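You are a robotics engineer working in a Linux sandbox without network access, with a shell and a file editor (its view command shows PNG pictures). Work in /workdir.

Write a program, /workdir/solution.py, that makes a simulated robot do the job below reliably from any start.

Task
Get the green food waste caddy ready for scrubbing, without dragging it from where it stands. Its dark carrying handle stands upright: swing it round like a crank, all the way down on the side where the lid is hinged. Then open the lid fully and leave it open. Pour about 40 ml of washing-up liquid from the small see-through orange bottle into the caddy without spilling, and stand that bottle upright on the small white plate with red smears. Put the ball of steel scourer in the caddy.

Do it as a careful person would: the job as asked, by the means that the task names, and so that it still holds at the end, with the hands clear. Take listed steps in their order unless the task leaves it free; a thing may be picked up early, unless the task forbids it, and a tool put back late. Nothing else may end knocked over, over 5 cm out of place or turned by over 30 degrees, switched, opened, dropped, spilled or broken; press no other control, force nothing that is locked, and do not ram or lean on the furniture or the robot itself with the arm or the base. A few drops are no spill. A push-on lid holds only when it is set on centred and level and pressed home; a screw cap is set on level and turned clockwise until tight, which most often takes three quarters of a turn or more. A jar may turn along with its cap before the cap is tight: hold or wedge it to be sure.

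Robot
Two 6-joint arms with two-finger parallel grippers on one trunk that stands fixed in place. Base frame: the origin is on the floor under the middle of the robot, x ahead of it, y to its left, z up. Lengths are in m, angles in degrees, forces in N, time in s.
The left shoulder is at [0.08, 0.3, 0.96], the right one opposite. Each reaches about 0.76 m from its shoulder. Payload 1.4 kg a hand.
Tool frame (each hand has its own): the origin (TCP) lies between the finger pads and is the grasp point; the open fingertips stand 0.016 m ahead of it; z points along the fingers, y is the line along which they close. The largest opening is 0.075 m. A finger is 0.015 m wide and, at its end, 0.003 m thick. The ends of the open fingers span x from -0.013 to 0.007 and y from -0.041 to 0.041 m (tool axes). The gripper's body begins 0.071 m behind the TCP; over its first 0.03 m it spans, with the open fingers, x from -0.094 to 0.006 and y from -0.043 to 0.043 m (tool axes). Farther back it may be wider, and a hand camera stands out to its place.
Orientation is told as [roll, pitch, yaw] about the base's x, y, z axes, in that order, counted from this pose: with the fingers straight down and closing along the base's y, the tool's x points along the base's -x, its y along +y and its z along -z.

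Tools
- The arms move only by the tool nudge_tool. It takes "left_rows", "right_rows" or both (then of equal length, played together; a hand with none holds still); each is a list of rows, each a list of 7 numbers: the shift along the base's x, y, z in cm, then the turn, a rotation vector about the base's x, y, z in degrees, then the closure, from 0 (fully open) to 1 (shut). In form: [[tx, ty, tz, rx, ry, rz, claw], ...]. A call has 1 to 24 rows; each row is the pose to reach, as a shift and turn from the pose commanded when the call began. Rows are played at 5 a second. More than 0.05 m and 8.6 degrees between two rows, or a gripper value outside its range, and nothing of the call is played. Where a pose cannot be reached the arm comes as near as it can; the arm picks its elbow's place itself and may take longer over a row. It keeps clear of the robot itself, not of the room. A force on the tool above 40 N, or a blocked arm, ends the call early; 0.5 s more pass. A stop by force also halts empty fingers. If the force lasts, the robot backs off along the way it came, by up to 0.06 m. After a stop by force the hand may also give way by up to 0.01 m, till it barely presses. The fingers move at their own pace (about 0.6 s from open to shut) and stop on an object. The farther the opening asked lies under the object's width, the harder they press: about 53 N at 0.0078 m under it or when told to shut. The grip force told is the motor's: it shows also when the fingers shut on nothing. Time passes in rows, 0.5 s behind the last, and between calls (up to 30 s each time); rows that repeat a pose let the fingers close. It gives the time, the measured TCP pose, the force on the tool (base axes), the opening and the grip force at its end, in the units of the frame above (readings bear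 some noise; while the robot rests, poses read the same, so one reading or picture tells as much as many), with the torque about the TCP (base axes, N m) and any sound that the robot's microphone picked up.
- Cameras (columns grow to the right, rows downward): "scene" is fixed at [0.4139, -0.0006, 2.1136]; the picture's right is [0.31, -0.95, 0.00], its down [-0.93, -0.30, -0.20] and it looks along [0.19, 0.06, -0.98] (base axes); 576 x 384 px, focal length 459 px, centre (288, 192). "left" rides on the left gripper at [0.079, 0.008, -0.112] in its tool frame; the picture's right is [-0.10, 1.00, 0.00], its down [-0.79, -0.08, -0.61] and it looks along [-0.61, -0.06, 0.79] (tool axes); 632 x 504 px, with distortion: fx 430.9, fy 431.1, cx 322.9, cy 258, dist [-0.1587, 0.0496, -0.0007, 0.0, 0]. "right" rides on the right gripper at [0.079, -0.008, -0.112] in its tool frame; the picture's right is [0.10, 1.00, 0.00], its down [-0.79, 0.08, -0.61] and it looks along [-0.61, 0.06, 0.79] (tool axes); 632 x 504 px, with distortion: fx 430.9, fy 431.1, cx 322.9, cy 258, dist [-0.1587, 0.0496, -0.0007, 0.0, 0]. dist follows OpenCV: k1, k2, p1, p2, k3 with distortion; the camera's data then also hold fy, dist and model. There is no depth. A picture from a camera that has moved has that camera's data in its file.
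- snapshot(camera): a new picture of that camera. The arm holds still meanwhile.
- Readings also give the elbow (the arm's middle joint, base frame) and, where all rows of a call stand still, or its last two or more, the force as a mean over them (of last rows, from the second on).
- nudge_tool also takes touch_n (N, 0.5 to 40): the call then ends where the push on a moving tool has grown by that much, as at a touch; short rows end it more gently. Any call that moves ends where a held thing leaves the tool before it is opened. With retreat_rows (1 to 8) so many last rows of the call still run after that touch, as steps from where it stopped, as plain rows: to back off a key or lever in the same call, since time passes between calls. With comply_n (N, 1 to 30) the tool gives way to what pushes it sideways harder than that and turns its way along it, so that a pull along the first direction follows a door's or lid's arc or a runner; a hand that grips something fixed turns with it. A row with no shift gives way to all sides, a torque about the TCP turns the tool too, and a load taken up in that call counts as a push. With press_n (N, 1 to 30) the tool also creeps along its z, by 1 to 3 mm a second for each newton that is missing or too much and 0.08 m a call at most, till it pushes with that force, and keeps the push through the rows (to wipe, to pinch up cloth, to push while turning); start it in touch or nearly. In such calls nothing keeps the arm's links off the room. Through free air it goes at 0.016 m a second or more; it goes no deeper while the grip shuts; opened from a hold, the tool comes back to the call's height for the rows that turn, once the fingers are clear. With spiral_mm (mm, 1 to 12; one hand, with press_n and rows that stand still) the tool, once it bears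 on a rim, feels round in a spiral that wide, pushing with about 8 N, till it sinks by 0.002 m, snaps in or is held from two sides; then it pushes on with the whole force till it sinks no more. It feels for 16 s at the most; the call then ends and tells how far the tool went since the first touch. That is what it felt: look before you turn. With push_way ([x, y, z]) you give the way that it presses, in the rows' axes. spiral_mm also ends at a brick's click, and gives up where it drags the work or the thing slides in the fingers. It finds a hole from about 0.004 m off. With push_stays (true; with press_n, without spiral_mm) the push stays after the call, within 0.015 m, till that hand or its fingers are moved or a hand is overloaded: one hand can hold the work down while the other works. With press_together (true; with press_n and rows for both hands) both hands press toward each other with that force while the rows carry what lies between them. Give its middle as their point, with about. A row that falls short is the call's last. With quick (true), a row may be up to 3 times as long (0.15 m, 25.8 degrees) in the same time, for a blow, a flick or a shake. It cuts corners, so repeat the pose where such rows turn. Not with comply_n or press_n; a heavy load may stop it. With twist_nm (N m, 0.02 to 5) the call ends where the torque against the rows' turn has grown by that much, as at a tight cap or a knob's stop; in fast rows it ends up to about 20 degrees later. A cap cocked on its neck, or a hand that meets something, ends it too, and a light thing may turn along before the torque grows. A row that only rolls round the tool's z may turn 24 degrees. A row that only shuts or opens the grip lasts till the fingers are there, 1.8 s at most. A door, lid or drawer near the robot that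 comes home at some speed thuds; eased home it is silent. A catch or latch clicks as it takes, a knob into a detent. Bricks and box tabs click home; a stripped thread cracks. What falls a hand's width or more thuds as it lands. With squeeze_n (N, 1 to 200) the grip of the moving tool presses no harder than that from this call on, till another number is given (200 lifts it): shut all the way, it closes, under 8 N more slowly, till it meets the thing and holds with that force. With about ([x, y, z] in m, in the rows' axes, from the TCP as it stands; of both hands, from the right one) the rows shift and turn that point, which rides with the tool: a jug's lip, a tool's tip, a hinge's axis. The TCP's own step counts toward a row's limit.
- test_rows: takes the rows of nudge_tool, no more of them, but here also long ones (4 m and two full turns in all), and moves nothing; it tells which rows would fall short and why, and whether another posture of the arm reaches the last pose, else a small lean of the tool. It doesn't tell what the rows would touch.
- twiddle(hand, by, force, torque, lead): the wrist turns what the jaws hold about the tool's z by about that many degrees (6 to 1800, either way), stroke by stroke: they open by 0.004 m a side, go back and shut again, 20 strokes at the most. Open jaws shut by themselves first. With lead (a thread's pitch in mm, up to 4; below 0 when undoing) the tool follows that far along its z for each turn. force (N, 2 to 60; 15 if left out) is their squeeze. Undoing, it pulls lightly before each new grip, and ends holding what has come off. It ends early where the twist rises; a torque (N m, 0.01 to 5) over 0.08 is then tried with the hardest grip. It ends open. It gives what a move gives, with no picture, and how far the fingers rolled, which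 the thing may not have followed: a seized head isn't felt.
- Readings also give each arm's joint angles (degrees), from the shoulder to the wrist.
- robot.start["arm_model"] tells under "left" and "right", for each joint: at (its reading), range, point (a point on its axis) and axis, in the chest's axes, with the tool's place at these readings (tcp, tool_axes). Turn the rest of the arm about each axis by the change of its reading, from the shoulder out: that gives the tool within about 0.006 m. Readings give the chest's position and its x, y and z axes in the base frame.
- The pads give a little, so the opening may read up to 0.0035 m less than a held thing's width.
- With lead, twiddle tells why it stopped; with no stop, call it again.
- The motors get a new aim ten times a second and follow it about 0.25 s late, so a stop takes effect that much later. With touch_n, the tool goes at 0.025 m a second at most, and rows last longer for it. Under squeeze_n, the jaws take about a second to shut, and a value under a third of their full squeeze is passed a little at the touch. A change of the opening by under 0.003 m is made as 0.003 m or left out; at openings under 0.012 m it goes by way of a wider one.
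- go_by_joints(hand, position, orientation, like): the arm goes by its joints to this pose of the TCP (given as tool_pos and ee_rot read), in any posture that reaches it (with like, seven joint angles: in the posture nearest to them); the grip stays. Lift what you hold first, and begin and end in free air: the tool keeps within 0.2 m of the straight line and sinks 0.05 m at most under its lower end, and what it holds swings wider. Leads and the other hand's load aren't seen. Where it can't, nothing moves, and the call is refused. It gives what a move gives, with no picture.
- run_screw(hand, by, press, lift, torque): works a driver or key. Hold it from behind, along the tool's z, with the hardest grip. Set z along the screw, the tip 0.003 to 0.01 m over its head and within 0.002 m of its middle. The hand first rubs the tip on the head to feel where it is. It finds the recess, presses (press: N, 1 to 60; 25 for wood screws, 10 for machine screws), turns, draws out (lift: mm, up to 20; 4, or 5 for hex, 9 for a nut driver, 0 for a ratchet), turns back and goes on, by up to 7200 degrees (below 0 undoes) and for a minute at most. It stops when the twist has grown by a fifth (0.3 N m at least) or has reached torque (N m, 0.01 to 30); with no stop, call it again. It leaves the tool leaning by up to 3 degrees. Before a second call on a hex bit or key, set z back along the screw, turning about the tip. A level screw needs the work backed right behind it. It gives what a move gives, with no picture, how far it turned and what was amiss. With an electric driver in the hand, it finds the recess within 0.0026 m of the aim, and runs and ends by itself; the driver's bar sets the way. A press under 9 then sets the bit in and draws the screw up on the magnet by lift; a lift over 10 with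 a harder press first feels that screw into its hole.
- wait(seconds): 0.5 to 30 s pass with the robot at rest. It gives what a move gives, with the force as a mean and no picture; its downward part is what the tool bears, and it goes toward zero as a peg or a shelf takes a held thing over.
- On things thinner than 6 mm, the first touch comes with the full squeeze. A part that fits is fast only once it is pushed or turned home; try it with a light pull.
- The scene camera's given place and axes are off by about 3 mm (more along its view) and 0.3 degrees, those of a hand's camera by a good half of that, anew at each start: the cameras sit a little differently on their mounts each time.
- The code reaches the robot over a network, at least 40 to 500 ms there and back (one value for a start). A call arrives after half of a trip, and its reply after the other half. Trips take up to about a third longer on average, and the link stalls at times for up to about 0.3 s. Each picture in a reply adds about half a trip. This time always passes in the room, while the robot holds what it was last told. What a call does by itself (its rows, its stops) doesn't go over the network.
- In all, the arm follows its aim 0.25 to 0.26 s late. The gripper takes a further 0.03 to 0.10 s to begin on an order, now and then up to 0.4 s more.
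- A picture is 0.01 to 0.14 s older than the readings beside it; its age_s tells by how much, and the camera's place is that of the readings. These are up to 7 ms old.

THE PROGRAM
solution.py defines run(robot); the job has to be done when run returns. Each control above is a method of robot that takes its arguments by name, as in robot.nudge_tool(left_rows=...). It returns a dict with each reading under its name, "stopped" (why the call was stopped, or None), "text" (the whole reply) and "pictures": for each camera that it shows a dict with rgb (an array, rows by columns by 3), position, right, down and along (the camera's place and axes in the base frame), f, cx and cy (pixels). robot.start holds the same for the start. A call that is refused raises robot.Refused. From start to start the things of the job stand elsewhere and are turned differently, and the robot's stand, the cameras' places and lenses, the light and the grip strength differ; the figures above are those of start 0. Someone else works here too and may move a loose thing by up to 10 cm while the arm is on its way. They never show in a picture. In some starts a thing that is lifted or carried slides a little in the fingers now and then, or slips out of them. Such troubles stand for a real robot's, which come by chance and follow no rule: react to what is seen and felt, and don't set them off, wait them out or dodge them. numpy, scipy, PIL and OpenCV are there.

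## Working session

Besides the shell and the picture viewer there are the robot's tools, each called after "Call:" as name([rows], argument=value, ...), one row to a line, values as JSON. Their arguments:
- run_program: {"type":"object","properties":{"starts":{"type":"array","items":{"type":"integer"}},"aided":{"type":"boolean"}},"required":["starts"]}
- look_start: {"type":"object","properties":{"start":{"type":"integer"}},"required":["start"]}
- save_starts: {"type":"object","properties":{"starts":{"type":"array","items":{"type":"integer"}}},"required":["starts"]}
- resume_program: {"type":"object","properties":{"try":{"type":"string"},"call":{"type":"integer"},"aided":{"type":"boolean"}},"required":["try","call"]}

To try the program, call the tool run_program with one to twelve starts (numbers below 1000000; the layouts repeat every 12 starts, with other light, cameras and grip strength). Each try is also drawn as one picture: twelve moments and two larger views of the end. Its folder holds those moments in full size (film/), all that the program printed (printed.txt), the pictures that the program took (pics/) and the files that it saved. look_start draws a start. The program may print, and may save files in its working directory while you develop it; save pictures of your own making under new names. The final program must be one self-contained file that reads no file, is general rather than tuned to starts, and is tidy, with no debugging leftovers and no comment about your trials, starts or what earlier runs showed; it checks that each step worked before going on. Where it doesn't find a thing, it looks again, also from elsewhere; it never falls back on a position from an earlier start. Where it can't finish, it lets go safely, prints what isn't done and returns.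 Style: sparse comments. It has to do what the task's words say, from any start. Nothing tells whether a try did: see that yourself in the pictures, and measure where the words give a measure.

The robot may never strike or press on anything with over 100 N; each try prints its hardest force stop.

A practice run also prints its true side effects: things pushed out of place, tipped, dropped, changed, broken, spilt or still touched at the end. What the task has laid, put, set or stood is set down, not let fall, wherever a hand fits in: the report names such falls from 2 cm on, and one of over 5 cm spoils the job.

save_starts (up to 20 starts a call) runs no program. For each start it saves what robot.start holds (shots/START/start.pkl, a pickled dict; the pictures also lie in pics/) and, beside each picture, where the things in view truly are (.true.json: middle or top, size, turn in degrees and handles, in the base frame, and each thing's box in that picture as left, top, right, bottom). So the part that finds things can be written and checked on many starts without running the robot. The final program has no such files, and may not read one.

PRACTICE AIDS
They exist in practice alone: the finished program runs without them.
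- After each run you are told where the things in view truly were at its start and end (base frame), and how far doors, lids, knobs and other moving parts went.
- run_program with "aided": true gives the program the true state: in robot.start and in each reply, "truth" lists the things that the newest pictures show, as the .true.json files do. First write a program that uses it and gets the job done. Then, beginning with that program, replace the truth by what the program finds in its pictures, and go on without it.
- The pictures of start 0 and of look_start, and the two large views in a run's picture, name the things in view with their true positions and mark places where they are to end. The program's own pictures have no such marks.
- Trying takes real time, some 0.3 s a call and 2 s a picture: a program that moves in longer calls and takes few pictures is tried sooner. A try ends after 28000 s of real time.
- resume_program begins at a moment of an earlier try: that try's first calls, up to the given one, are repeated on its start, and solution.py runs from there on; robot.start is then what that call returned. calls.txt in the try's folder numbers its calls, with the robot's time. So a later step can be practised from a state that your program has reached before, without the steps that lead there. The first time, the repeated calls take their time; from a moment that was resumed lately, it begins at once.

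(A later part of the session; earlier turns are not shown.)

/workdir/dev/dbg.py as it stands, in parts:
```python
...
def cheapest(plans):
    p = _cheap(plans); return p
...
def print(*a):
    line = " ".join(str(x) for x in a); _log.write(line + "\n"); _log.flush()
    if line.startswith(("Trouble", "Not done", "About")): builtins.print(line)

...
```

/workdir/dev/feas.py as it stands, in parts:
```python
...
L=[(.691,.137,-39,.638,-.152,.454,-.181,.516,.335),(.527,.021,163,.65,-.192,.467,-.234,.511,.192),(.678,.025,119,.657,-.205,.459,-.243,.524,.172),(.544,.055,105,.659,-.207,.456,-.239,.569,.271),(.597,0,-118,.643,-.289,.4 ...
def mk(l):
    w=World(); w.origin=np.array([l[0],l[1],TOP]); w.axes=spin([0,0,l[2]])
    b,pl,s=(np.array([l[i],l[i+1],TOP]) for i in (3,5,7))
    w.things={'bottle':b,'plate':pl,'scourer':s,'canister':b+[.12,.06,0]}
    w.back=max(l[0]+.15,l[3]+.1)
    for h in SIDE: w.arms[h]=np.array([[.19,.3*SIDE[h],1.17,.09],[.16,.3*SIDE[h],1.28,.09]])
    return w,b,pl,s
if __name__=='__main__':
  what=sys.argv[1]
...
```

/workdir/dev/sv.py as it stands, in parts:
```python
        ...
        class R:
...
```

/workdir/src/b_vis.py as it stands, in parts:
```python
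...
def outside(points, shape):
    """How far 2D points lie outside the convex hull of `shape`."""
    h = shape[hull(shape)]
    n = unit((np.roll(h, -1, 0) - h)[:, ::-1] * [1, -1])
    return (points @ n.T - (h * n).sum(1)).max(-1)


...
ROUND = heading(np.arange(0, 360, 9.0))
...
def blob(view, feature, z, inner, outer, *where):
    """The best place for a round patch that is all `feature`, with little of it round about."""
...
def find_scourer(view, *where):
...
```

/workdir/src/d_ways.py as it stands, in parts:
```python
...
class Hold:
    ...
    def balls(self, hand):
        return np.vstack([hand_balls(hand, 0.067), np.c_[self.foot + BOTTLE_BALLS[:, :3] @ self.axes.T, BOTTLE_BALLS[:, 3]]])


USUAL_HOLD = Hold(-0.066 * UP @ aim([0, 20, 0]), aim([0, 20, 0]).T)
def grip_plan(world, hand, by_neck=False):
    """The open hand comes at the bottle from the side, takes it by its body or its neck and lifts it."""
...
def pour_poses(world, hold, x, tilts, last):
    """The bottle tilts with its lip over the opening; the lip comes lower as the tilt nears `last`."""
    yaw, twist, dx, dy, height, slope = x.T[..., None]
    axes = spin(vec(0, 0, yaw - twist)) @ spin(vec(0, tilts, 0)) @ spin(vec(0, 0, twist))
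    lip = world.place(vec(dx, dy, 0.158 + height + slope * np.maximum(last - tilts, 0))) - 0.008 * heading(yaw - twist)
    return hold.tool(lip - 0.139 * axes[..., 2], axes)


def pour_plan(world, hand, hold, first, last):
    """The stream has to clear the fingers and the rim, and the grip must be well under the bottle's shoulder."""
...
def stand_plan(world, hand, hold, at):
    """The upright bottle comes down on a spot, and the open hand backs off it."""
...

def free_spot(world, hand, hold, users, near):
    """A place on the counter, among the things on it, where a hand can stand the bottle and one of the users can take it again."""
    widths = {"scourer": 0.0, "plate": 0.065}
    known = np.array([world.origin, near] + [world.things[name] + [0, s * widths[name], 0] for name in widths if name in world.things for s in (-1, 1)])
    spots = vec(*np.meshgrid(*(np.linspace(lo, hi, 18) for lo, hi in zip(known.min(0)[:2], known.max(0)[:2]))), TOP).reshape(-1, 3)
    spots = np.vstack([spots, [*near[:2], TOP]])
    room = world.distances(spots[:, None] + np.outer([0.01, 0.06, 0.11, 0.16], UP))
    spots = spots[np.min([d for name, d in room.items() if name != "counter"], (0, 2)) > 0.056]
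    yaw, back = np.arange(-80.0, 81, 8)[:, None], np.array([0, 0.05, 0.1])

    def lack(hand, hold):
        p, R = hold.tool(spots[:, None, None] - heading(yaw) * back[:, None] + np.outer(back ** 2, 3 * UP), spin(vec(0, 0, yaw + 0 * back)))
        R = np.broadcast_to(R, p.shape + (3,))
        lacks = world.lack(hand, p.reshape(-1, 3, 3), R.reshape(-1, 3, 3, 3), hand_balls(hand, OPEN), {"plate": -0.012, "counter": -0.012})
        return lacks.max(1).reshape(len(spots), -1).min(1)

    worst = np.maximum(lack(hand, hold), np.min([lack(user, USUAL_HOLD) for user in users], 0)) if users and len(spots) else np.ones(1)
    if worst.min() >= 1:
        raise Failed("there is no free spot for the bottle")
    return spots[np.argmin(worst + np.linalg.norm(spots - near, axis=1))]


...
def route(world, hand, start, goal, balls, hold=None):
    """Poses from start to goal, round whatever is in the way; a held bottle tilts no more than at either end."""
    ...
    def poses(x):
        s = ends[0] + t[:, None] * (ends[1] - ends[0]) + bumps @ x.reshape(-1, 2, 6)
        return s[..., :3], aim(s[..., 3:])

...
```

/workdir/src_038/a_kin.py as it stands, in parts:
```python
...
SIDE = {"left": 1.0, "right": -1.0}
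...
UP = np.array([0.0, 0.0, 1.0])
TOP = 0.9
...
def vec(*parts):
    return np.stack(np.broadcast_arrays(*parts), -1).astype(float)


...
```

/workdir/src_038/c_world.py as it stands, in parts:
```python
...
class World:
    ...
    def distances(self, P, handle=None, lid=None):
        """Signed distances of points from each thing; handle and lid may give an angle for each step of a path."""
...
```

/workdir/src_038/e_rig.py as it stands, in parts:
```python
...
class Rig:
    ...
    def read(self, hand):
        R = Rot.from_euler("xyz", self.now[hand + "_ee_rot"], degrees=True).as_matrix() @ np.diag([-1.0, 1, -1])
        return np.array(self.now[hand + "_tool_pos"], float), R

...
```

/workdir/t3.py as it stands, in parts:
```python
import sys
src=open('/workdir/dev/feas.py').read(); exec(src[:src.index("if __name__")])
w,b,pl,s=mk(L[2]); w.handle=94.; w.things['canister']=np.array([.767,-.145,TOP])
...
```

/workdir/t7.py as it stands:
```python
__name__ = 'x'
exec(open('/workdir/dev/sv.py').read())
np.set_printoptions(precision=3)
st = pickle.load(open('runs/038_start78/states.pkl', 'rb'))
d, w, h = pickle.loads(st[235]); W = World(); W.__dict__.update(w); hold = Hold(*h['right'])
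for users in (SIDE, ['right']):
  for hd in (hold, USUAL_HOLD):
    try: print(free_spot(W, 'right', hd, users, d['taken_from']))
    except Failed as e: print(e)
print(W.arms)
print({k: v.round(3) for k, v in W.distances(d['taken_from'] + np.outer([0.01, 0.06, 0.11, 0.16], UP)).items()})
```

```bash
cd /workdir; cat dev/dbg.py
```

```text
from PIL import Image
import time
np.set_printoptions(suppress=True, precision=1, linewidth=220)
MM = np.array([1e3, 1e3, 1e3, 1, 1, 1])
_n = [0]
def save_fit(view, fit, tag):
    im = (255 * (np.clip(view.img, 0, 255) / 255) ** .7).astype(np.uint8)
    if fit is not None and hasattr(fit, "px"):
        for a, k in zip(fit.px, fit.hits): cv2.circle(im, tuple(int(q) for q in np.round(a)), 1, (255, 0, 0) if k > .3 else (0, 0, 255), -1)
    _n[0] += 1
    Image.fromarray(im[::-1, ::-1] if view.covers else im).save("fit%03d_%s.jpg" % (_n[0], tag), quality=88)
_best = best
_last = [None, None]
def best(fits):
    f = _best(fits); _last[0] = f; return f
_pic = Rig.picture
def picture(self, camera):
    _last[1] = _pic(self, camera); return _last[1]
Rig.picture = picture
_sight = Watcher.sight
def sight(self, hand, view, shape, *a, **k):
    if shape is not caddy_shape: shape.__name__ = "bot"
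    r = _sight(self, hand, view, shape, *a, **k); f = _last[0]; save_fit(_last[1], f, hand[0] + shape.__name__[:3])
    print("#%d t%.0f %s %s %s sup %.2f n %d surp %.1f x %s own %s sd %s" % (_n[0], self.now["time_s"], hand[0], shape.__name__[:3], "ok" if r else "NO", f.support, len(f.hits), f.surprise, f.x[:6] * MM, f.own * (1e3 if len(f.own) == 1 else 1), 1e3 * np.sqrt(np.diag(f.doubt))[:3]))
    return r
Watcher.sight = sight
_held = [None]; _hb = held_bottle
def held_bottle(*a):
    _held[0] = _hb(*a); return _held[0]
_gauge = Watcher.gauge
def gauge(self, hand, lean=None):
    try: return _gauge(self, hand, lean)
    finally:
        f = _held[0]; save_fit(_last[1], f, hand[0] + "gau")
        print("#%d t%.0f gauge sup %.2f tcp %s lev %.1f ml %.1f tilt %.1f (thought %.1f) gap %.1f" % (_n[0], self.now["time_s"], f.support, np.r_[1e3 * (f.pivot - f.p) @ f.R, np.degrees(np.arcsin(-f.R[:, 2] @ _last[1].tool[1][:, 2]))], 1e3 * f.own[0], volume(f.own[0], upward(*f.own[1:])), angle(upward(*f.own[1:]), UP), angle(f.R[:, 2], UP), 1e3 * self.gap(hand)))
Watcher.gauge = gauge
_glance = Watcher.glance
def glance(self):
    r = _glance(self)
    print("  glance", {k[:3]: (1e3 * v[:2]).round().astype(int).tolist() for k, v in self.world.things.items() if k not in self.unseen})
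    return r
Watcher.glance = glance
_survey = Watcher.survey
def survey(self, *a):
    try: _survey(self, *a)
    finally:
        w = self.world; f = _last[0]; save_fit(_last[1], f, "scene")
        print("#%d t%.0f survey sup %.2f cad %s yaw %.1f own %s" % (_n[0], self.now["time_s"], f.support, 1e3 * w.origin[:2], rotvec(w.axes)[2], f.own))
Watcher.survey = survey
_cheap = cheapest
def cheapest(plans):
    p = _cheap(plans); return p
_init = Plan.__init__
def init(self, world, hand, way, *a, **k):
    _init(self, world, hand, way, *a, **k); self.name = way.__qualname__.split(".")[0]
    PLANS.append("%s %s %.2f" % (self.name[:-5], hand[0], self.lack))
PLANS = []
Plan.__init__ = init
_travel = Rig.travel
def travel(self, hand, *a, **k):
    if PLANS: print("plans:", "; ".join(PLANS)); PLANS.clear()
    _travel(self, hand, *a, **k)
Rig.travel = travel
_play = Rig.play
def play(self, rows, **o):
    r = _play(self, rows, **o)
    if not r: print("STOP t%.0f" % self.now["time_s"], (self.now["stopped"] or "")[:90], [l for l in self.now["text"].split("\n") if "reach" in l])
    if self.now.get("heard"): print("heard t%.0f" % self.now["time_s"], self.now["heard"])
    return r
Rig.play = play

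import builtins
_log = open("log.txt", "w")
_short = []
def print(*a):
    line = " ".join(str(x) for x in a); _log.write(line + "\n"); _log.flush()
    if line.startswith(("Trouble", "Not done", "About")): builtins.print(line)

import pickle, os
def probe(self, hand, lean, what):
    true = [t.get("tilt") for t in self.now.get("truth") or [] if t["name"].startswith("washing")]
    print("  probe true", true, "seeming %.1f leaned %.1f" % (self.tilt(hand), self.tilt(hand, lean)), what if isinstance(what, str) else "course " + " ".join("%.1f/%.1f" % c for c in what))
Job.probe = probe
def watch(self, plans, k):
    w = self.world; out = "  k%d t%.0f" % (k, self.now["time_s"])
    for plan in plans:
        p, R = self.pose(plan.hand); miss = (p + R @ PINCH_TIP - plan.p[k] - plan.R[k] @ PINCH_TIP) @ w.axes @ swing(plan.lid[k])
        out += " %s %s" % (plan.hand[0], (1e3 * miss).round(1))
    t = {t["name"]: t for t in self.robot.snapshot(camera="scene").get("truth") or []} if self.robot.start.get("truth") and k > 1 else {}
    if t:
        c = t["food waste caddy"]; C0.append(np.array(c["centre"]))
        out += " lid %s/%d c %s t%d y%d" % (t["food waste caddy lid"]["now"], plans[0].lid[k], (1e3 * (C0[-1] - C0[0]) @ w.axes).round(), c["tilt"], c["yaw"])
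    if k == 1: out += " x " + " ".join(str((p.x * [1e3, 100, 100, 1, 1, 1]).round()) for p in plans)
    print(out)
C0 = []
Job.watch = watch
class Spy:
    def __init__(self, robot, job): self.r, self.job, self.n, self.states = robot, job, 0, {}; self.start, self.Refused = robot.start, robot.Refused
    def __getattr__(self, name):
        def call(**k):
            d = {a: b for a, b in self.job.__dict__.items() if a not in ("robot", "now", "world", "holds", "was_green")}
            self.states[self.n + 1] = pickle.dumps((d, self.job.world.__dict__, {h: (v.foot, v.axes, v.level) for h, v in self.job.holds.items()}))
            r = getattr(self.r, name)(**k); self.n += 1
            if name != "snapshot":
                hs = [h for h in SIDE if h + "_rows" in k]
                _calls.write("%d %.1f %s %s\n" % (self.n, r["time_s"], name, " ".join("%s n%d cmd %s %s read %s %s F %s gap %.1f" % (h[0], len(k[h + "_rows"]), (1e3 * self.job.cmd[h][0]).round(), angles_of(self.job.cmd[h][1]), (1e3 * np.array(r[h + "_tool_pos"])).round(), angles_of(Rot.from_euler("xyz", r[h + "_ee_rot"], degrees=True).as_matrix() @ np.diag([-1.0, 1, -1])), r[h + "_contact_force"], 1e3 * r[h + "_finger_gap"]) for h in hs)))
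            else:
                _calls.write("%d snap %s #%d\n" % (self.n, k["camera"], _n[0] + 1))
                for t in r.get("truth") or []:
                    if "caddy" in t["name"]: _calls.write("   true %s %s\n" % (t["name"][:16], {a: b for a, b in t.items() if a not in ("name", "box", "size", "handles")}))
            _calls.flush()
            return r
        return call
_calls = open("moves.txt", "w")
_jinit = Job.__init__
JOBS = []
def jinit(self, robot):
    _jinit(self, robot); self.robot = Spy(robot, self); JOBS.append(self)
Job.__init__ = jinit
def resume(robot, run, call):
    j = Job(robot); j.robot.n = call
    d, w, h = pickle.loads(pickle.load(open("/workdir/runs/%s/states.pkl" % run, "rb"))[call + 1 if RESUME_NEXT else call])
    cmd = pickle.loads(pickle.load(open("/workdir/runs/%s/states.pkl" % run, "rb"))[call])[0]
    j.__dict__.update(d); j.cmd, j.claw = cmd["cmd"], cmd["claw"]; j.world.__dict__.update(w); j.holds = {k: Hold(*v) for k, v in h.items()}
    j.was_green = np.ones((384, 576), np.uint8)
    return j
RESUME_NEXT = False
main = run
def run(robot):
    try: main(robot)
    finally: pickle.dump(JOBS[-1].robot.states, open("states.pkl", "wb"))
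```

```bash
cd /workdir; cat src/b_vis.py
```

```text
# ---------------------------------------------------------------- pictures and edges

GREEN, DARK, CLEAR, LIQUID, SURFACE, FLOOR, COLLAR = range(7)
COARSE, FINE, DISTANT = (24, 24, 16, 16, 10, 6, 6, 4, 3, 2, 1.5), (10, 6, 4, 3, 2, 1.5), (4, 3, 2, 1.5, 1, 1)


class View:
    """A white-balanced picture with its camera; `covers` are convex things right before the lens, `solids` farther ones."""

    def __init__(self, pic):
        img = cv2.GaussianBlur(np.asarray(pic["rgb"], np.float32), (0, 0), 0.8)
        px = img[::4, ::4].reshape(-1, 3)
        grey = px[(np.ptp(px, axis=1) < 0.25 * px.max(1)) & (px.max(1) > 40) & (px.max(1) < 245)]
        self.img = img / np.median(grey / grey.mean(1, keepdims=True), axis=0) if len(grey) > 200 else img
        u, _, v = np.linalg.svd(np.array([pic["right"], pic["down"], pic["along"]], float).T)
        self.at, self.R, self.f = np.array(pic["position"], float), u @ v, float(pic["f"])
        self.K = np.array([[self.f, 0, pic["cx"] - 0.5], [0, pic.get("fy", self.f), pic["cy"] - 0.5], [0, 0, 1.0]])
        self.dist = np.array(pic.get("dist", np.zeros(5)), float)
        self.size = np.array(img.shape[1::-1])
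        self.covers, self.solids, self.step = [], [], 2.0

    def flat(self, P):
        c = (P - self.at) @ self.R
        return self.f * c[..., :2] / np.maximum(c[..., 2:], 0.01)

    def pixels(self, P):
        n = self.flat(P) / self.f
        r2 = np.minimum((n * n).sum(-1, keepdims=True), 1.5)
        k1, k2, p1, p2, k3 = self.dist
        m = n * (1 + r2 * (k1 + r2 * (k2 + r2 * k3))) + 2 * n * (n @ [p2, p1])[..., None] + r2 * [p2, p1]
        return m * self.K[[0, 1], [0, 1]] + self.K[:2, 2]

    def shows(self, P):
        px, flat = self.pixels(P), self.flat(P)
        free = (px > 3).all(-1) & (px < self.size - 4).all(-1) & ((P - self.at) @ self.R[:, 2] > 0.03)
        for cover in self.covers:
            free &= outside(flat, self.flat(cover)) > 4
        for solid in self.solids:
            free &= in_front(P, self.at, solid)
        return free

    def sample(self, px, img):
        flat = np.resize(np.asarray(px, np.float32), (px.size // 2048 + 1, 1024, 2))
        values = cv2.remap(img, flat, None, cv2.INTER_LINEAR, borderMode=cv2.BORDER_REPLICATE)
        return values.reshape((-1,) + img.shape[2:])[:px.size // 2].reshape(px.shape[:-1] + img.shape[2:])


def greenness(col):
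    return (col[..., 1] - 0.5 * (col[..., 0] + col[..., 2])) / (col[..., 1] + 15)


def tint(col):
    return np.log((col[..., 0] + 8) / (col[..., 2] + 8))


def warmth(col):
    return np.clip(np.log((col[..., 0] + 8) ** 2 / (col[..., 1] + 8) / (col[..., 2] + 8)), 0.15, 0.8)


def hull(points):
    return cv2.convexHull(points.astype(np.float32), returnPoints=False)[:, 0]


def outside(points, shape):
    """How far 2D points lie outside the convex hull of `shape`."""
    h = shape[hull(shape)]
    n = unit((np.roll(h, -1, 0) - h)[:, ::-1] * [1, -1])
    return (points @ n.T - (h * n).sum(1)).max(-1)


def in_front(P, eye, solid):
    """Whether the lines of sight to points miss a convex solid."""
    faces = ConvexHull(solid).equations
    a, b = faces[:, :3] @ eye + faces[:, 3], P @ faces[:, :3].T + faces[:, 3]
    t = a / np.where(np.abs(a - b) > 1e-9, a - b, 1e-9)
    return np.where(a > b, t, 0).max(1) > np.minimum(np.where(a < b, t, 1).min(1), 1)


def outline(view, parts):
    """Points on the visible outlines of convex parts, each as two corners, a fraction between them and a kind of edge."""
    flats = [view.flat(corners) for _, corners in parts]
    found, first = [], 0
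    for (kind, corners), flat in zip(parts, flats):
        h = hull(flat)
        h = np.r_[h, h[0]]
        s = np.r_[0, np.cumsum(np.linalg.norm(np.diff(flat[h], axis=0), axis=1) + 1e-9)]
        at = np.arange(view.step / 2, min(s[-1], 4000), view.step)
        k = np.searchsorted(s, at) - 1
        rows = np.c_[h[k] + first, h[k + 1] + first, (at - s[k]) / np.diff(s)[k], np.full(len(k), kind)]
        P = corners[h[k]] + rows[:, 2:3] * (corners[h[k + 1]] - corners[h[k]])
        keep = view.shows(P)
        if kind >= SURFACE:
            keep &= outside(view.flat(P), flats[int(kind == COLLAR)]) < -6
        for (other, solid), shadow in zip(parts, flats):
            over = keep & (solid is not corners and kind < LIQUID) & (outside(view.flat(P), shadow) < 0.3)
            if over.any() and (kind, other) == (DARK, GREEN):
                over[over] = ~in_front(P[over], view.at, solid)
            keep &= ~over
        found.append(rows[keep])
        first += len(corners)
    i, j, t, kind = np.vstack(found).T
    return i.astype(int), j.astype(int), t[:, None], kind.astype(int)


def find_edges(view, px, n, kind, sigma):
    """Along each outward normal, the offset of the likeliest edge of its kind, and a weight."""
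    ds = max(0.5, sigma / 6)
    s = np.arange(-24, 25) * ds
    line = px[:, None] + s[:, None] * n[:, None]
    col = np.mean([view.sample(line + k * n[:, None, ::-1] * [1, -1], view.img) for k in (-1.2, 0, 1.2)], 0)
    a, b, s = col[:, 3:-7], col[:, 7:-3], s[5:-5]
    inner, outer = (col[:, :-10] + col[:, 1:-9]) / 2, (col[:, 10:] + col[:, 9:-1]) / 2
    gi, go, lighter = greenness(inner), greenness(outer), (b - a).sum(-1) / (b.sum(-1) + 30)
    pale = 0.063 if view.covers else 0.16
    if sigma > 4:
        rise = np.clip((np.clip(greenness(b), 0, 0.16) - np.clip(greenness(a), 0, 0.16)) / 0.1, -1, 1)
        green = np.minimum((np.clip(greenness(a), 0.1 * pale, pale) - np.clip(greenness(b), 0.1 * pale, pale)) / (0.55 * pale), 1) * (go < 0.7 * pale)
        dark = np.maximum(np.clip(lighter / 0.3, 0, 1) ** 2, rise)
        clear = (np.clip(tint(a), -0.1, 0.2) - np.clip(tint(b), -0.1, 0.2)) / 0.14
    else:
        step = np.linalg.norm(col[:, 6:-4] - col[:, 4:-6], axis=-1) / (col[:, 5:-5].sum(-1) / 3 + 40)
        green = step * np.clip((gi - go) / 0.03, 0, 1) * np.clip(gi / 0.04, 0, 1) * np.clip((1 - go / pale) / 0.4, 0, 1) / 0.12
        dark = step * np.where(go - gi > 0.06, 1 / 0.12, (outer.sum(-1) > inner.sum(-1)) / 0.2)
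        clear = step * np.clip((np.maximum.accumulate(tint(inner), 1) - tint(outer)) / 0.06, 0, 1) / 0.06
    dark *= (np.abs(gi) < 0.12) * (inner.mean(-1) < 130)
    clear *= np.clip((0.17 - tint(outer)) / 0.06, 0, 1) * (tint(inner) < 0.6) * (lighter > 0)
    liquid = (warmth(a) - warmth(b)) / (0.3 if sigma > 4 else 0.2) * (warmth(inner) > 0.36)
    surface = np.minimum(lighter / 0.07, 1.2) * (tint(outer) > 0.6) * (lighter < 0.25)
    floor = np.minimum(np.log((b[..., 0] + 8) * (a[..., 1] + 8) / (b[..., 1] + 8) / (a[..., 0] + 8)) / 0.045, 1.2) * (tint(outer) > 0.6)
    collar = np.minimum((tint(a) - tint(b)) / 0.06, 1.2) * (tint(inner) < 0.6)
    strength = np.maximum(np.choose(kind[:, None], [green, dark, clear, liquid, surface, floor, collar]), 0)
    k = (strength * np.exp(-0.5 * (s / (1.5 * sigma)) ** 2))[:, 1:-1].argmax(1) + 1
    peak = strength * (np.abs(s - s[k][:, None]) <= 2.1 * ds)
    peak = np.maximum(peak - 0.5 * peak.max(1, keepdims=True), 0)
    return (peak * s).sum(1) / (peak.sum(1) + 1e-9), np.minimum(strength[np.arange(len(k)), k], 1) ** 2


class Fit:
    """A shape laid onto the edges in a picture.

    The unknowns are its shift, its turn (degrees) about `pivot` and the shape's `own` numbers; `spread` is how well
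    they were known, as deviations or as a covariance.
    """

    def __init__(self, view, shape, pose, spread, sigmas, own=(), pivot=0.0, points=outline, guess=0.0):
        self.start, self.pivot, self.shape = pose, pivot, shape
        x0 = np.r_[np.zeros(6), own]
        x = x0 + guess
        self.doubt = np.diag(np.square(spread) + 1e-14) if np.ndim(spread) == 1 else spread
        prior, free = np.linalg.inv(self.doubt), np.diag(self.doubt) > 1e-12
        self.support, self.evidence, self.hits, self.kind = 0.0, 0.0, np.zeros(0), np.zeros(0)
        for sigma in sigmas:
            i, j, t, kind = points(view, self.parts(x))
            if len(i) < 12:
                break

            def seen(x, ahead=0.0):
                corners = np.vstack([c for _, c in self.parts(x)])
                return view.pixels(corners[i] + (t + ahead) * (corners[j] - corners[i]))

            px = seen(x)
            n = unit((seen(x, 0.01) - px)[:, ::-1] * [1, -1])
            off, weight = find_edges(view, px, n, kind, sigma)
            J = np.stack([((seen(x + 1e-4 * d) - px) * n).sum(1) / 1e-4 if f else 0 * off for d, f in zip(np.eye(len(x)), free)], 1)
            d = 0 * x
            for width in (1.5, 1.5, 0.5, 0.5, 0.5, 0.5):
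                w = weight / (1 + ((off - J @ d) / (sigma * width)) ** 2) ** 2 / (1.5 * sigma) ** 2
                self.doubt = np.linalg.inv(J.T @ (J * w[:, None]) + prior)
                d = self.doubt @ (J.T @ (w * off) - prior @ (x - x0))
            x = x + d
            self.hits, self.kind, self.px = weight * np.exp(-0.5 * ((off - J @ d) / sigma) ** 2), kind, px + n * (J @ d)[:, None]
            self.support, self.evidence = self.hits.mean(), (self.hits - 0.35).sum()
        self.x, self.own, self.surprise = x, x[6:], np.sqrt((x - x0) @ prior @ (x - x0))
        self.p, self.R = self.pose(x)

    def pose(self, x):
        turn = spin(x[3:6])
        return self.pivot + x[:3] + turn @ (self.start[0] - self.pivot), turn @ self.start[1]

    def parts(self, x):
        p, R = self.pose(x)
        return [(kind, p + corners @ R.T) for kind, corners in self.shape(*x[6:])]


def best(fits):
    return max(fits, key=lambda fit: fit.evidence)


# ---------------------------------------------------------------- shapes

HINGE = np.array([0.0, 0.071, 0.159])
PIVOT = np.array([0.0, 0.0, 0.13])
HANDLE_DOWN, LID_OPEN = 94.0, 108.0
LENS = np.array([0.079, 0.008, -0.112])
BORE, SHOULDER, THROAT, LIP = 0.0323, 0.088, 0.119, 0.139
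ROUND = heading(np.arange(0, 360, 9.0))
HEIGHTS = np.arange(0.0015, LIP, 0.00025)
RADII = BORE - (BORE - 0.01) * np.clip((HEIGHTS - SHOULDER) / (THROAT - SHOULDER), 0, 1) ** 1.84


def swing(deg):
    """The turn of the handle or the lid toward the hinge side, in the caddy's axes."""
    return spin(vec(-np.asarray(deg, float), 0, 0))


def ring(a, b, r, z):
    q = [a - r, b - r, z] + r * heading(np.linspace(0, 90, 9))
    return np.vstack([q, q * [-1, 1, 1], q * [-1, -1, 1], q * [1, -1, 1]])


def box(lo, hi):
    return np.stack(np.meshgrid(*zip(lo, hi)), -1).reshape(-1, 3)


BODY = [np.vstack([ring(0.0632, 0.0503, 0.0343, 0), ring(0.0652, 0.0523, 0.0363, 0.003), ring(0.0762, 0.0635, 0.0368, 0.148)]),
        np.vstack([ring(0.0819, 0.0695, 0.0402, z) for z in (0.148, 0.158)])]
LID = [np.vstack([ring(0.0833 - e, 0.0704 - e, 0.0401 - e, z) for e, z in ((0.0017, 0.1595), (0, 0.162), (0, 0.1648), (0.001, 0.1688), (0.0034, 0.1708))]),
       np.vstack([box([-0.0341, -0.077, 0.162], [0.0341, -0.06, 0.165]), box([-0.0321, -0.075, 0.16], [0.0321, -0.06, 0.167])])]
BENDS = [(0.0939, -0.004, 0), (0.0939, 0.0881, 0), (0.0894, 0.0991, 45), (0.0784, 0.1036, 90)]
SECTIONS = [[[x - 0.0046 * k * np.cos(np.radians(a)), 0.0068 * y, z - 0.0046 * k * np.sin(np.radians(a))]
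             for k, y in ((0, 0.5), (0, -0.5), (1, 0.5), (1, -0.5), (0.5, 1), (0.5, -1))]
            for x, z, a in BENDS + [(-x, z, 180 - a) for x, z, a in BENDS[::-1]]]
FINGER_EDGE = np.array([(-43.8, 1.33, -30), (-14.6, -0.13, 5), (-5.15, 0.08, 15.9), (6.5, 0.08, 15.9), (6.5, 1.8, 15.9),
                        (6.5, 7.05, -12.65), (6.5, 15.1, -32)]) / 1000
FINGER = np.array([[7, 0, 16], [-5, 0, 16], [7, 3, 16], [-5, 3, 16], [7, 0, -60], [7, 30, -55], [7, 30, -70], [-70, 0, -55], [-70, 30, -60]]) / 1000


def caddy_shape(handle, lid):
    to_handle, to_lid = swing(handle), swing(lid)
    return ([(GREEN, part) for part in BODY + [HINGE + (part - HINGE) @ to_lid.T for part in LID]]
            + [(DARK, PIVOT + np.vstack(pair) @ to_handle.T) for pair in zip(SECTIONS, SECTIONS[1:])])


def upward(a, b):
    """The true vertical in the bottle's axes, from its slopes (degrees) along their x and y."""
    return unit([np.tan(np.radians(a)), np.tan(np.radians(b)), 1])


def rings(profile):
    return np.vstack([ROUND * r + z * UP for r, z in profile])


SHELL = [rings([(0.0337, 0.006), (0.0336, 0.088), (0.0322, 0.095), (0.0289, 0.102), (0.0238, 0.109), (0.0168, 0.116), (0.012, 0.12)]),
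         rings([(0.0132, 0.119), (0.0123, 0.135), (0.0112, LIP)])]


def bottle_shape(level, a=0.0, b=0.0, shaken=False):
    """The liquid under a surface that cuts the axis at `level`, that surface, and the clear shell."""
    up, radii = upward(a, b), RADII - 0.003 * shaken
    z = np.array([np.interp(level, np.maximum.accumulate(HEIGHTS + radii * slope), HEIGHTS) for slope in ROUND @ up / up[2]])
    walls = [ROUND * np.interp(h, HEIGHTS, radii)[:, None] + vec(0, 0, h) for h in (z, np.minimum(z, 0.102), np.minimum(z, SHOULDER), np.minimum(z, 0.005))]
    foot = rings([(radii[0] - 0.0015, 0.0015 + 0.0015 * shaken)])
    return [(LIQUID, np.vstack(walls + [foot])), (CLEAR, SHELL[0]), (CLEAR, SHELL[1]), (SURFACE, walls[0]),
            (FLOOR, rings([(0.031, 0.0012)])), (COLLAR, rings([(0.0143, 0.1207)]))]


def bottle_seen(view, foot, axes=np.eye(3)):
    """The bottle's shape for a picture: shaken liquid looks red instead of orange, and narrower."""
    P = foot + rings([(0.012, 0.025), (0.012, 0.05)]) @ axes.T
    r, g, _ = np.median(view.sample(view.pixels(P), view.img), 0)
    return lambda *own: bottle_shape(*own, shaken=r > 2.4 * g)


def volume(level, up):
    """Millilitres under that surface; the liquid looks a little narrower than the bore is."""
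    c = np.clip((level - HEIGHTS) * up[2] / (np.hypot(up[0], up[1]) + 1e-6) / RADII, -1, 1)
    return float((RADII ** 2 * (np.pi - np.arccos(c) + c * np.sqrt(1 - c * c))).sum() * 250 * 1.06)


BRIM = np.array([(volume(LIP - 0.01 * np.tan(np.radians(t)), upward(t, 0)), t) for t in np.arange(89.5, 30, -0.5)]).T


def brim_tilt(ml):
    """The tilt at which so much liquid stands at the lip."""
    return np.interp(ml, *BRIM)


def outflow(ml, course):
    """Millilitres that run out over the lip, as over a weir, in a course of (tilt, seconds)."""
    left = ml
    for tilt, seconds in course:
        for _ in range(20):
            left = left - seconds / 20 * 0.24 * np.maximum(tilt - brim_tilt(left), 0) ** 2
    return ml - left


def hand_view(pic, hand, gap, mount, true_pose):
    """The picture of a hand's camera, with the pose that the tool read when it was taken and the one it is thought to have had."""
    view, s = View(pic), SIDE[hand]
    u, _, v = np.linalg.svd(np.array([[-0.0995 * s, 0.995, 0.0], [-0.7866, -0.0787 * s, -0.6125], [-0.6094, -0.0609 * s, 0.7905]]).T)
    R = view.R @ (u @ v).T
    view.read = view.at - R @ (LENS * [1, s, 1]), R
    p, R = view.tool = true_pose(*view.read)
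    view.at, view.R, view.step = p + R @ (LENS * [1, s, 1] + mount), R @ u @ v, 5.0
    finger = FINGER + [0, gap / 2, 0]
    view.covers = [p + part @ R.T for part in (finger, finger * [1, -1, 1], box([-0.094, -0.07, -0.09], [0.007, 0.07, -0.0625]))]
    return view


def mount_of(view, gap):
    """How far a hand's camera sits off its place, from where it shows the fingers."""
    edge = FINGER_EDGE + [0, gap / 2, 0]
    i, t = np.array([(k, (m + 0.7) / (n + 0.4)) for k, n in enumerate((24, 8, 8, 0, 24, 12)) for m in range(n)]).T
    i = i.astype(int)
    points = np.r_[i, i + 8], np.r_[i + 1, i + 7], np.r_[t, 1 - t][:, None], np.full(2 * len(i), DARK)
    fit = Fit(view, lambda: [(DARK, edge), (DARK, edge * [1, -1, 1])], view.tool, [0.002] * 3 + [0.17] * 3, (16,) + FINE,
              pivot=view.at, points=lambda *_: points)
    return -fit.x[:3] @ view.tool[1] * (fit.support > 0.3)


# ---------------------------------------------------------------- finding things

def spot(view, z, score, near=None, within=0.12):
    """The place on a level of the work area that scores best, and its score."""
    lo, hi = ([0.3, -0.55], [0.95, 0.55]) if near is None else (near[:2] - within, near[:2] + within)
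    for step in (0.006, 0.002):
        P = vec(*np.meshgrid(np.arange(lo[0], hi[0], step), np.arange(lo[1], hi[1], step)), z).reshape(-1, 3)
        P = P[view.shows(P)]
        if not len(P):
            return None, 0.0
        scores = score(P[:, None])
        at = P[np.argmax(scores)]
        lo, hi = at[:2] - 0.024, at[:2] + 0.025
    return np.average(P, 0, np.maximum(scores - scores.max() + 0.12, 0)), scores.max()


def blob(view, feature, z, inner, outer, *where):
    """The best place for a round patch that is all `feature`, with little of it round about."""
    def score(P):
        ahead = unit(P - view.at)
        side = unit(np.cross(view.R[:, 1], ahead))
        circle = ROUND[::2, :1] * side + ROUND[::2, 1:2] * np.cross(ahead, side)
        middle, edge, around = (view.sample(view.pixels(P + r * circle), feature.astype(np.float32)) for r in (inner / 2, inner, outer))
        return (middle.mean(1) + edge.mean(1)) / 2 - 0.5 * edge.std(1) - around.mean(1)

    return spot(view, z, score, *where)


def find_bottle(view, *where):
    r, g, b = np.moveaxis(view.img, 2, 0)
    orange, red = np.log((np.minimum(r, g) + 8) / (b + 8)), 1.6 * (np.log((r + 8) / (np.maximum(g, b) + 8)) - 0.45)
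    at, score = blob(view, np.clip(np.maximum(orange, red), 0, 0.9), TOP + 0.04, 0.026, 0.06, *where)
    if score > 0.28:
        fit = Fit(view, bottle_seen(view, at - 0.04 * UP), (at - 0.04 * UP, np.eye(3)), [0.01, 0.01, 0, 0, 0, 0, 0.015], DISTANT, own=[0.075])
        return fit.p


def held_bottle(view, hold, lean=None):
    """The fit of the bottle in the hand. It may have slid or pivoted between the fingers, but only clear signs count for that.

    `lean` turns the hand's seeming axes into the true ones, if an earlier picture from the same pose has told it.
    """
    p, R = view.tool
    pose = p + R @ hold.foot, R @ hold.axes
    shape = bottle_seen(view, *pose)

    def slopes(axes):
        up = (axes if lean is None else lean @ axes)[2]
        return np.degrees(np.arctan(up[:2] / up[2]))

    def laid(foot, axes, level, slide=0.0, pivot=0.0, known=False):
        turn = spin(pivot * R[:, 1])
        axes = turn @ axes
        ways = np.array([np.cross(R[:, 1], axes[:, 2]), R[:, 1], axes[:, 2]])
        spreads = ([0.0005, 0.001, 0.003], [1, 0.7, 0.1]) if known else ([0.003, 0.001, 0.004], [1, 4, 0.1])
        doubt = block_diag(*(ways.T @ np.diag(np.square(d)) @ ways for d in spreads), 0.02 ** 2, np.eye(2) * (1.5 if lean is None else 0.05) ** 2)
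        tie = np.eye(9)
        tie[7:, 3:6] = np.transpose([slopes(nudge @ axes) - slopes(axes) for nudge in spin(np.eye(3))])
        return Fit(view, shape, (p + turn @ (foot - p) - slide * axes[:, 2], axes), tie @ doubt @ tie.T, COARSE, [level + slide, *slopes(axes)], p)

    known = hold.level is not None
    fit = best(laid(*pose, level, known=known) for level in (hold.level - np.arange(0, 0.02, 0.006) if known else np.arange(0.025, 0.09, 0.015)))
    for margin in (8 if known else 2, 2, 2):
        moved = best(laid(fit.p, fit.R, fit.own[0], slide, pivot) for slide in (-0.006, 0, 0.007, 0.015) for pivot in (-8, 0, 8))
        if moved.evidence <= fit.evidence + margin:
            break
        fit = moved
    return fit


def find_scourer(view, *where):
    grey = np.log(view.img.mean(2) + 20).astype(np.float32)
    speckle = np.sqrt(np.maximum(cv2.cornerMinEigenVal(grey, 5), 0))
    speckle = cv2.GaussianBlur(np.clip(speckle / 0.13, 0, 1), (0, 0), 0.002 * view.f / (view.at[2] - TOP))
    at, score = blob(view, speckle, TOP + 0.012, 0.017, 0.046, *where)
    if score > (0.42 if view.covers else 0.56):
        return at - 0.012 * UP


def find_plate(view, *where):
    r, g, b = np.moveaxis(view.img, 2, 0)
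    light, smear = np.log(b + 20).astype(np.float32), np.clip((r - np.maximum(g, b)) / (r + 20) / 0.1, 0, 1).astype(np.float32)

    def score(P):
        rim, beyond = (view.sample(view.pixels(P + radius * ROUND), light) for radius in (0.093, 0.106))
        inside = view.sample(view.pixels(P + np.linspace(0.015, 0.07, len(ROUND))[::-1, None] * ROUND[np.arange(len(ROUND)) * 11 % len(ROUND)]), smear)
        return (np.clip((rim - beyond) / 0.2, -0.3, 1) * (rim > np.median(light))).mean(1) * np.minimum(0.3 + 7 * inside.mean(1), 1)

    at, score = spot(view, TOP + 0.02, score, *where)
    if score > 0.35:
        return at - 0.02 * UP


def find_canister(view, *where):
    r, g, b = np.moveaxis(view.img, 2, 0)
    brown = np.clip(np.log((r + 8) / (g + 8)) / 0.4, 0, 1) * (g < 1.55 * b + 4) * (r < 2.2 * g)
    at, score = blob(view, brown, TOP + 0.224, 0.022, 0.045, *where)
    if score > 0.5:
        return at - 0.224 * UP


def green_mask(view, least=0.1):
    r, g, b = np.moveaxis(view.img, 2, 0)
    return ((g - np.maximum(r, b) > least * (g + 20)) & (b - r < 0.3 * g)).astype(np.uint8)


def find_caddy(view, states):
    """The best fits of the caddy in one of these states of handle and lid, one for each way that its hinge may face."""
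    green = green_mask(view)
    at, score = blob(view, green, TOP + 0.14, 0.05, 0.13)
    if score < 0.3:
        return None
    near = np.linalg.norm(np.argwhere(green)[:, ::-1] - view.pixels(at), axis=1) < 0.2 * view.f / np.linalg.norm(at - view.at)
    middle = np.argwhere(green)[near].mean(0)[::-1]

    def laid(parts, yaw):
        p, R = at - 0.14 * UP, spin(yaw * UP)
        for _ in range(2):
            mask = np.zeros_like(green)
            for kind, corners in parts:
                px = view.pixels(p + corners @ R.T)
                cv2.fillConvexPoly(mask, np.round(8 * px[hull(px)]).astype(np.int32), int(kind == GREEN), shift=3)
            gain = 2 * int(green[mask > 0].sum()) - int(mask.sum())
            J = (view.pixels(p + 0.1 * UP + 0.01 * np.eye(3)[:2]) - view.pixels(p + 0.1 * UP)).T / 0.01
            p = p + np.r_[np.linalg.solve(J, middle - np.argwhere(mask).mean(0)[::-1]), 0]
        return gain, p, R

    def fit(parts, p, R):
        return Fit(view, lambda: parts, (p, R), [0.01, 0.01, 0, 0, 0, 10], (4,) + DISTANT, pivot=p)

    first = best(fit(parts, p, R) for parts in (caddy_shape(*state) for state in states)
                 for _, p, R in sorted((laid(parts, yaw) for yaw in range(0, 360, 10)), key=lambda guess: -guess[0])[:4])
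    return sorted((fit(first.shape(), first.p, first.R @ spin(turn * UP)) for turn in (0, 180)), key=lambda f: -f.evidence)
```

```bash
cd /workdir; python3 -c "
from PIL import Image
im=Image.open('runs/038_start83/fit030_scene.jpg'); im.resize((1152,768),Image.LANCZOS).save('m.png')"
```

```text
(no output)
```

View /workdir/m.png

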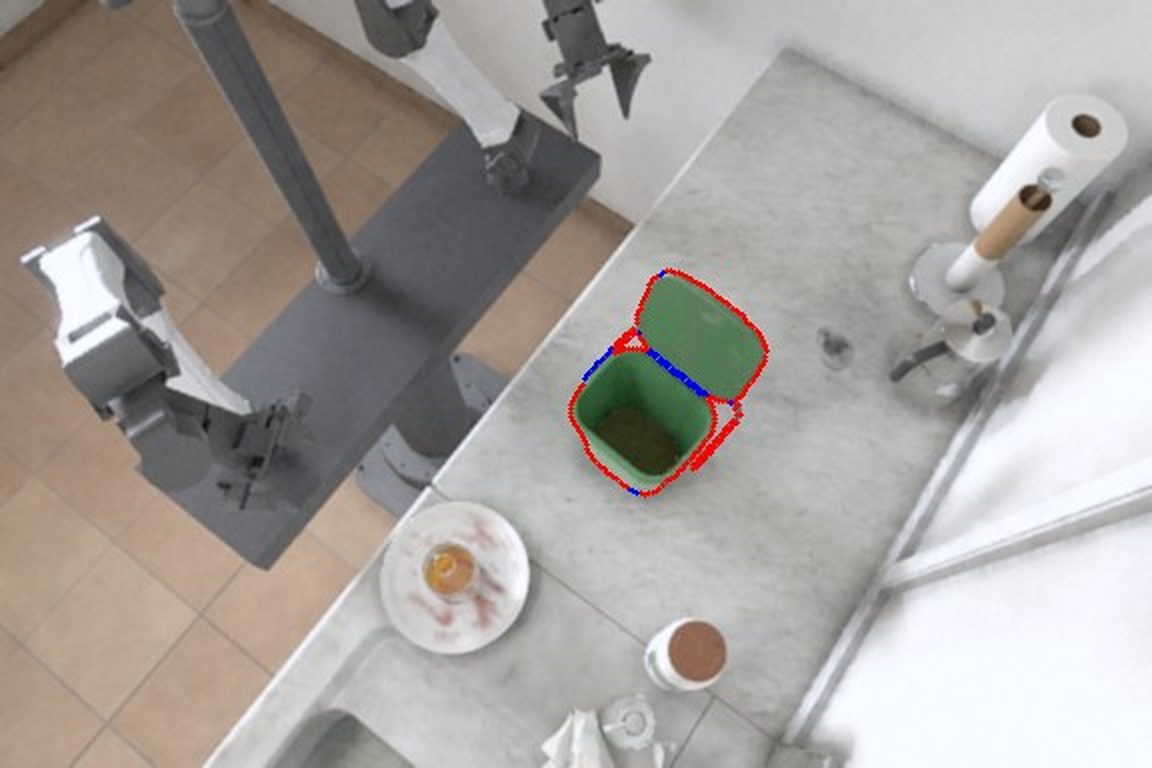

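```bash
cd /workdir; python3 - <<'E'
import re
p='src/b_vis.py'; s=open(p).read()
s=s.replace('''def find_scourer(view, *where):
''','''def find_scourer(view, near=np.array([0.53, 0]), within=np.array([0.23, 0.55])):
''').replace('''at, score = blob(view, speckle, TOP + 0.012, 0.017, 0.046, *where)''','''at, score = blob(view, speckle, TOP + 0.012, 0.017, 0.046, near, within)''')
open(p,'w').write(s)
p='src/d_ways.py'; s=open(p).read()
a=s.index('def free_spot'); b=s.index('    yaw, back = np.arange(-80.0, 81, 8)')
s=s[:a]+'''def free_spot(world, hand, hold, users, near):
    """A place on the counter, among the things on it, where a hand can stand the bottle and one of the users can take it again."""
    known = np.vstack([world.origin + 0.02 * ROUND, near, world.clutter, world.things.get("scourer", near), world.things.get("plate", near) + 0.065 * ROUND])
    spots = vec(*np.meshgrid(*(np.arange(lo, hi, 0.014) for lo, hi in zip(known.min(0)[:2], known.max(0)[:2]))), TOP).reshape(-1, 3)
    spots = np.vstack([spots[outside(spots[:, :2], known[:, :2]) < 0.015], [*near[:2], TOP]])
    room = world.distances(spots[:, None] + np.outer([0.01, 0.06, 0.11, 0.16], UP))
    room = np.min([d for name, d in room.items() if name != "counter"], (0, 2))
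    spots, cramped = spots[room > 0.046], (0.06 - room[room > 0.046]) / 0.015
'''+s[b:]
s=s.replace('''    return spots[np.argmin(worst + np.linalg.norm(spots - near, axis=1))]''','''    return spots[np.argmin(np.maximum(worst, cramped) + np.linalg.norm(spots - near, axis=1))]''')
open(p,'w').write(s)
E
cat > t.py <<'E'
import sys
src=open('/workdir/dev/feas.py').read(); exec(src[:src.index("if __name__")])
for i in eval(sys.argv[1]):
    w,b,pl,s=mk(L[i]); w.handle,w.lid=94.,108.; t=time.time(); w.clutter=b
    line='%d'%i; near=b
    for rnd in range(3):
        grips={h:grip_plan(w,h) for h in SIDE}; neck=cheapest(grip_plan(w,h,True) for h in SIDE) if min(g.lack for g in grips.values())>1 else None; near=w.things.pop('bottle')
        uses={h:pour_plan(w,h,grips[h].hold if grips[h].lack<1 else USUAL_HOLD,52,84) for h in SIDE}
        plan=min(grips.values(), key=lambda g: g.cost+min(uses[g.hand].cost,2)+9*(g.lack>1))
        if plan.lack>1: plan=neck
        h=plan.hand; line+=' | grip %s %.2f h %.0f dip %.0f uses %s'%(h[0],plan.lack,plan.hold.height*1e3,plan.x[1],{k[0]:round(float(v.lack),2) for k,v in uses.items()})
        if not (plan.hold.by_neck or uses[h].lack>1): break
        users=[u for u in SIDE if pour_plan(w,u,USUAL_HOLD,52,84).lack<1]
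        try:
            t1=time.time(); sp=free_spot(w,h,plan.hold,users,near); line+=' relay %s (%.0fs) users %s stand %.2f'%(sp,time.time()-t1,users,stand_plan(w,h,plan.hold,sp).lack)
            w.things['bottle']=sp
        except Failed as e: line+=' '+str(e); break
    else: print(line,'LOOP'); continue
    pp=uses[h]; p,R=pour_poses(w,plan.hold,pp.x[None],np.array([52.]),84); tp=(p[0,0],R[0,0])
    try: r=route(w,h,plan.poses()[4],tp,plan.hold.balls(h),plan.hold); line+=' route ok'
    except Failed as e: line+=' ROUTE FAIL'
    sp=stand_plan(w,h,plan.hold,pl+[0,0,.007]); line+=' stand %.2f'%sp.lack
    if sp.lack<1:
      try: r=route(w,h,tp,sp.poses()[0],plan.hold.balls(h),plan.hold); line+=' route ok'
      except Failed as e: line+=' ROUTE FAIL'
    else:
      users=[u for u in SIDE if stand_plan(w,u,USUAL_HOLD,pl+[0,0,.007]).lack<1]
      try: line+=' relay2 %s %s'%(free_spot(w,h,plan.hold,users,near),users)
      except Failed as e: line+=' '+str(e)
    print(line,'%.0fs'%(time.time()-t),flush=True)
E
(python3 t.py "[0,2,4,6,8,10]" > o1.txt 2>&1 &  python3 t.py "[1,3,5,7,9,11]" > o2.txt 2>&1; wait); cat o1.txt o2.txt; python3 t7.py
```

```text
0 | grip r 0.00 h 63 dip 21 uses {'l': 1.33, 'r': 1.45} relay [ 0.613 -0.148  0.9  ] (0s) users ['left'] stand 0.00 | grip l 0.00 h 75 dip 16 uses {'l': 0.39, 'r': 1.57} route ok stand 0.00 route ok 5s
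2 | grip r 0.00 h 63 dip 21 uses {'l': 0.36, 'r': 1.88} relay [ 0.576 -0.126  0.9  ] (0s) users ['left'] stand 0.03 | grip l 0.00 h 63 dip 21 uses {'l': 0.28, 'r': 1.7} route ok stand 0.00 route ok 6s
4 | grip r 0.00 h 63 dip 21 uses {'l': 0.11, 'r': 0.12} route ok stand 0.00 route ok 3s
6 | grip r 0.86 h 130 dip -4 uses {'l': 0.28, 'r': 0.22} relay [ 0.56  -0.125  0.9  ] (0s) users ['left', 'right'] stand 0.00 | grip r 0.00 h 63 dip 21 uses {'l': 0.22, 'r': 0.26} route ok stand 0.00 route ok 6s
8 | grip r 0.00 h 79 dip 23 uses {'l': 0.11, 'r': 0.83} route ok stand 0.00 route ok 2s
10 | grip r 0.00 h 63 dip 21 uses {'l': 0.0, 'r': 0.27} route ok stand 0.00 route ok 4s
1 | grip r 0.00 h 63 dip 21 uses {'l': 0.0, 'r': 0.2} route ok stand 0.00 route ok 4s
3 | grip r 0.00 h 63 dip 21 uses {'l': 0.0, 'r': 0.41} route ok stand 0.00 route ok 3s
5 | grip r 0.00 h 63 dip 21 uses {'l': 0.0, 'r': 0.07} route ok stand 0.00 route ok 4s
7 | grip r 0.00 h 63 dip 21 uses {'l': 0.64, 'r': 0.43} route ok stand 0.00 route ok 3s
9 | grip r 0.00 h 63 dip 21 uses {'l': 0.0, 'r': 0.1} route ok stand 0.00 route ok 4s
11 | grip r 0.00 h 63 dip 21 uses {'l': 0.0, 'r': 0.0} route ok stand 0.00 route ok 2s
[ 0.546 -0.119  0.9  ]
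[ 0.742 -0.343  0.9  ]
[ 0.546 -0.119  0.9  ]
[ 0.742 -0.343  0.9  ]
{'left': array([[0.232, 0.304, 1.142, 0.045],
       [0.221, 0.309, 1.219, 0.085],
       [0.123, 0.364, 1.159, 0.025],
       [0.168, 0.334, 1.282, 0.08 ],
       [0.128, 0.321, 1.343, 0.06 ],
       [0.036, 0.292, 1.263, 0.07 ]]), 'right': array([[ 0.373, -0.418,  1.139,  0.045],
       [ 0.334, -0.407,  1.207,  0.085],
       [ 0.257, -0.379,  1.109,  0.025],
       [ 0.258, -0.387,  1.243,  0.08 ],
       [ 0.197, -0.36 ,  1.275,  0.06 ],
       [ 0.087, -0.312,  1.237,  0.07 ]])}
{'counter': array([0.01, 0.06, 0.11, 0.16]), 'room': array([0.179, 0.179, 0.179, 0.179]), 'plate': array([0.05 , 0.064, 0.103, 0.149]), 'scourer': array([0.525, 0.526, 0.532, 0.542]), 'canister': array([0.194, 0.194, 0.194, 0.194]), 'body': array([0.275, 0.271, 0.262, 0.259]), 'lid': array([0.357, 0.337, 0.323, 0.315]), 'handle': array([0.263, 0.245, 0.236, 0.236])}
```

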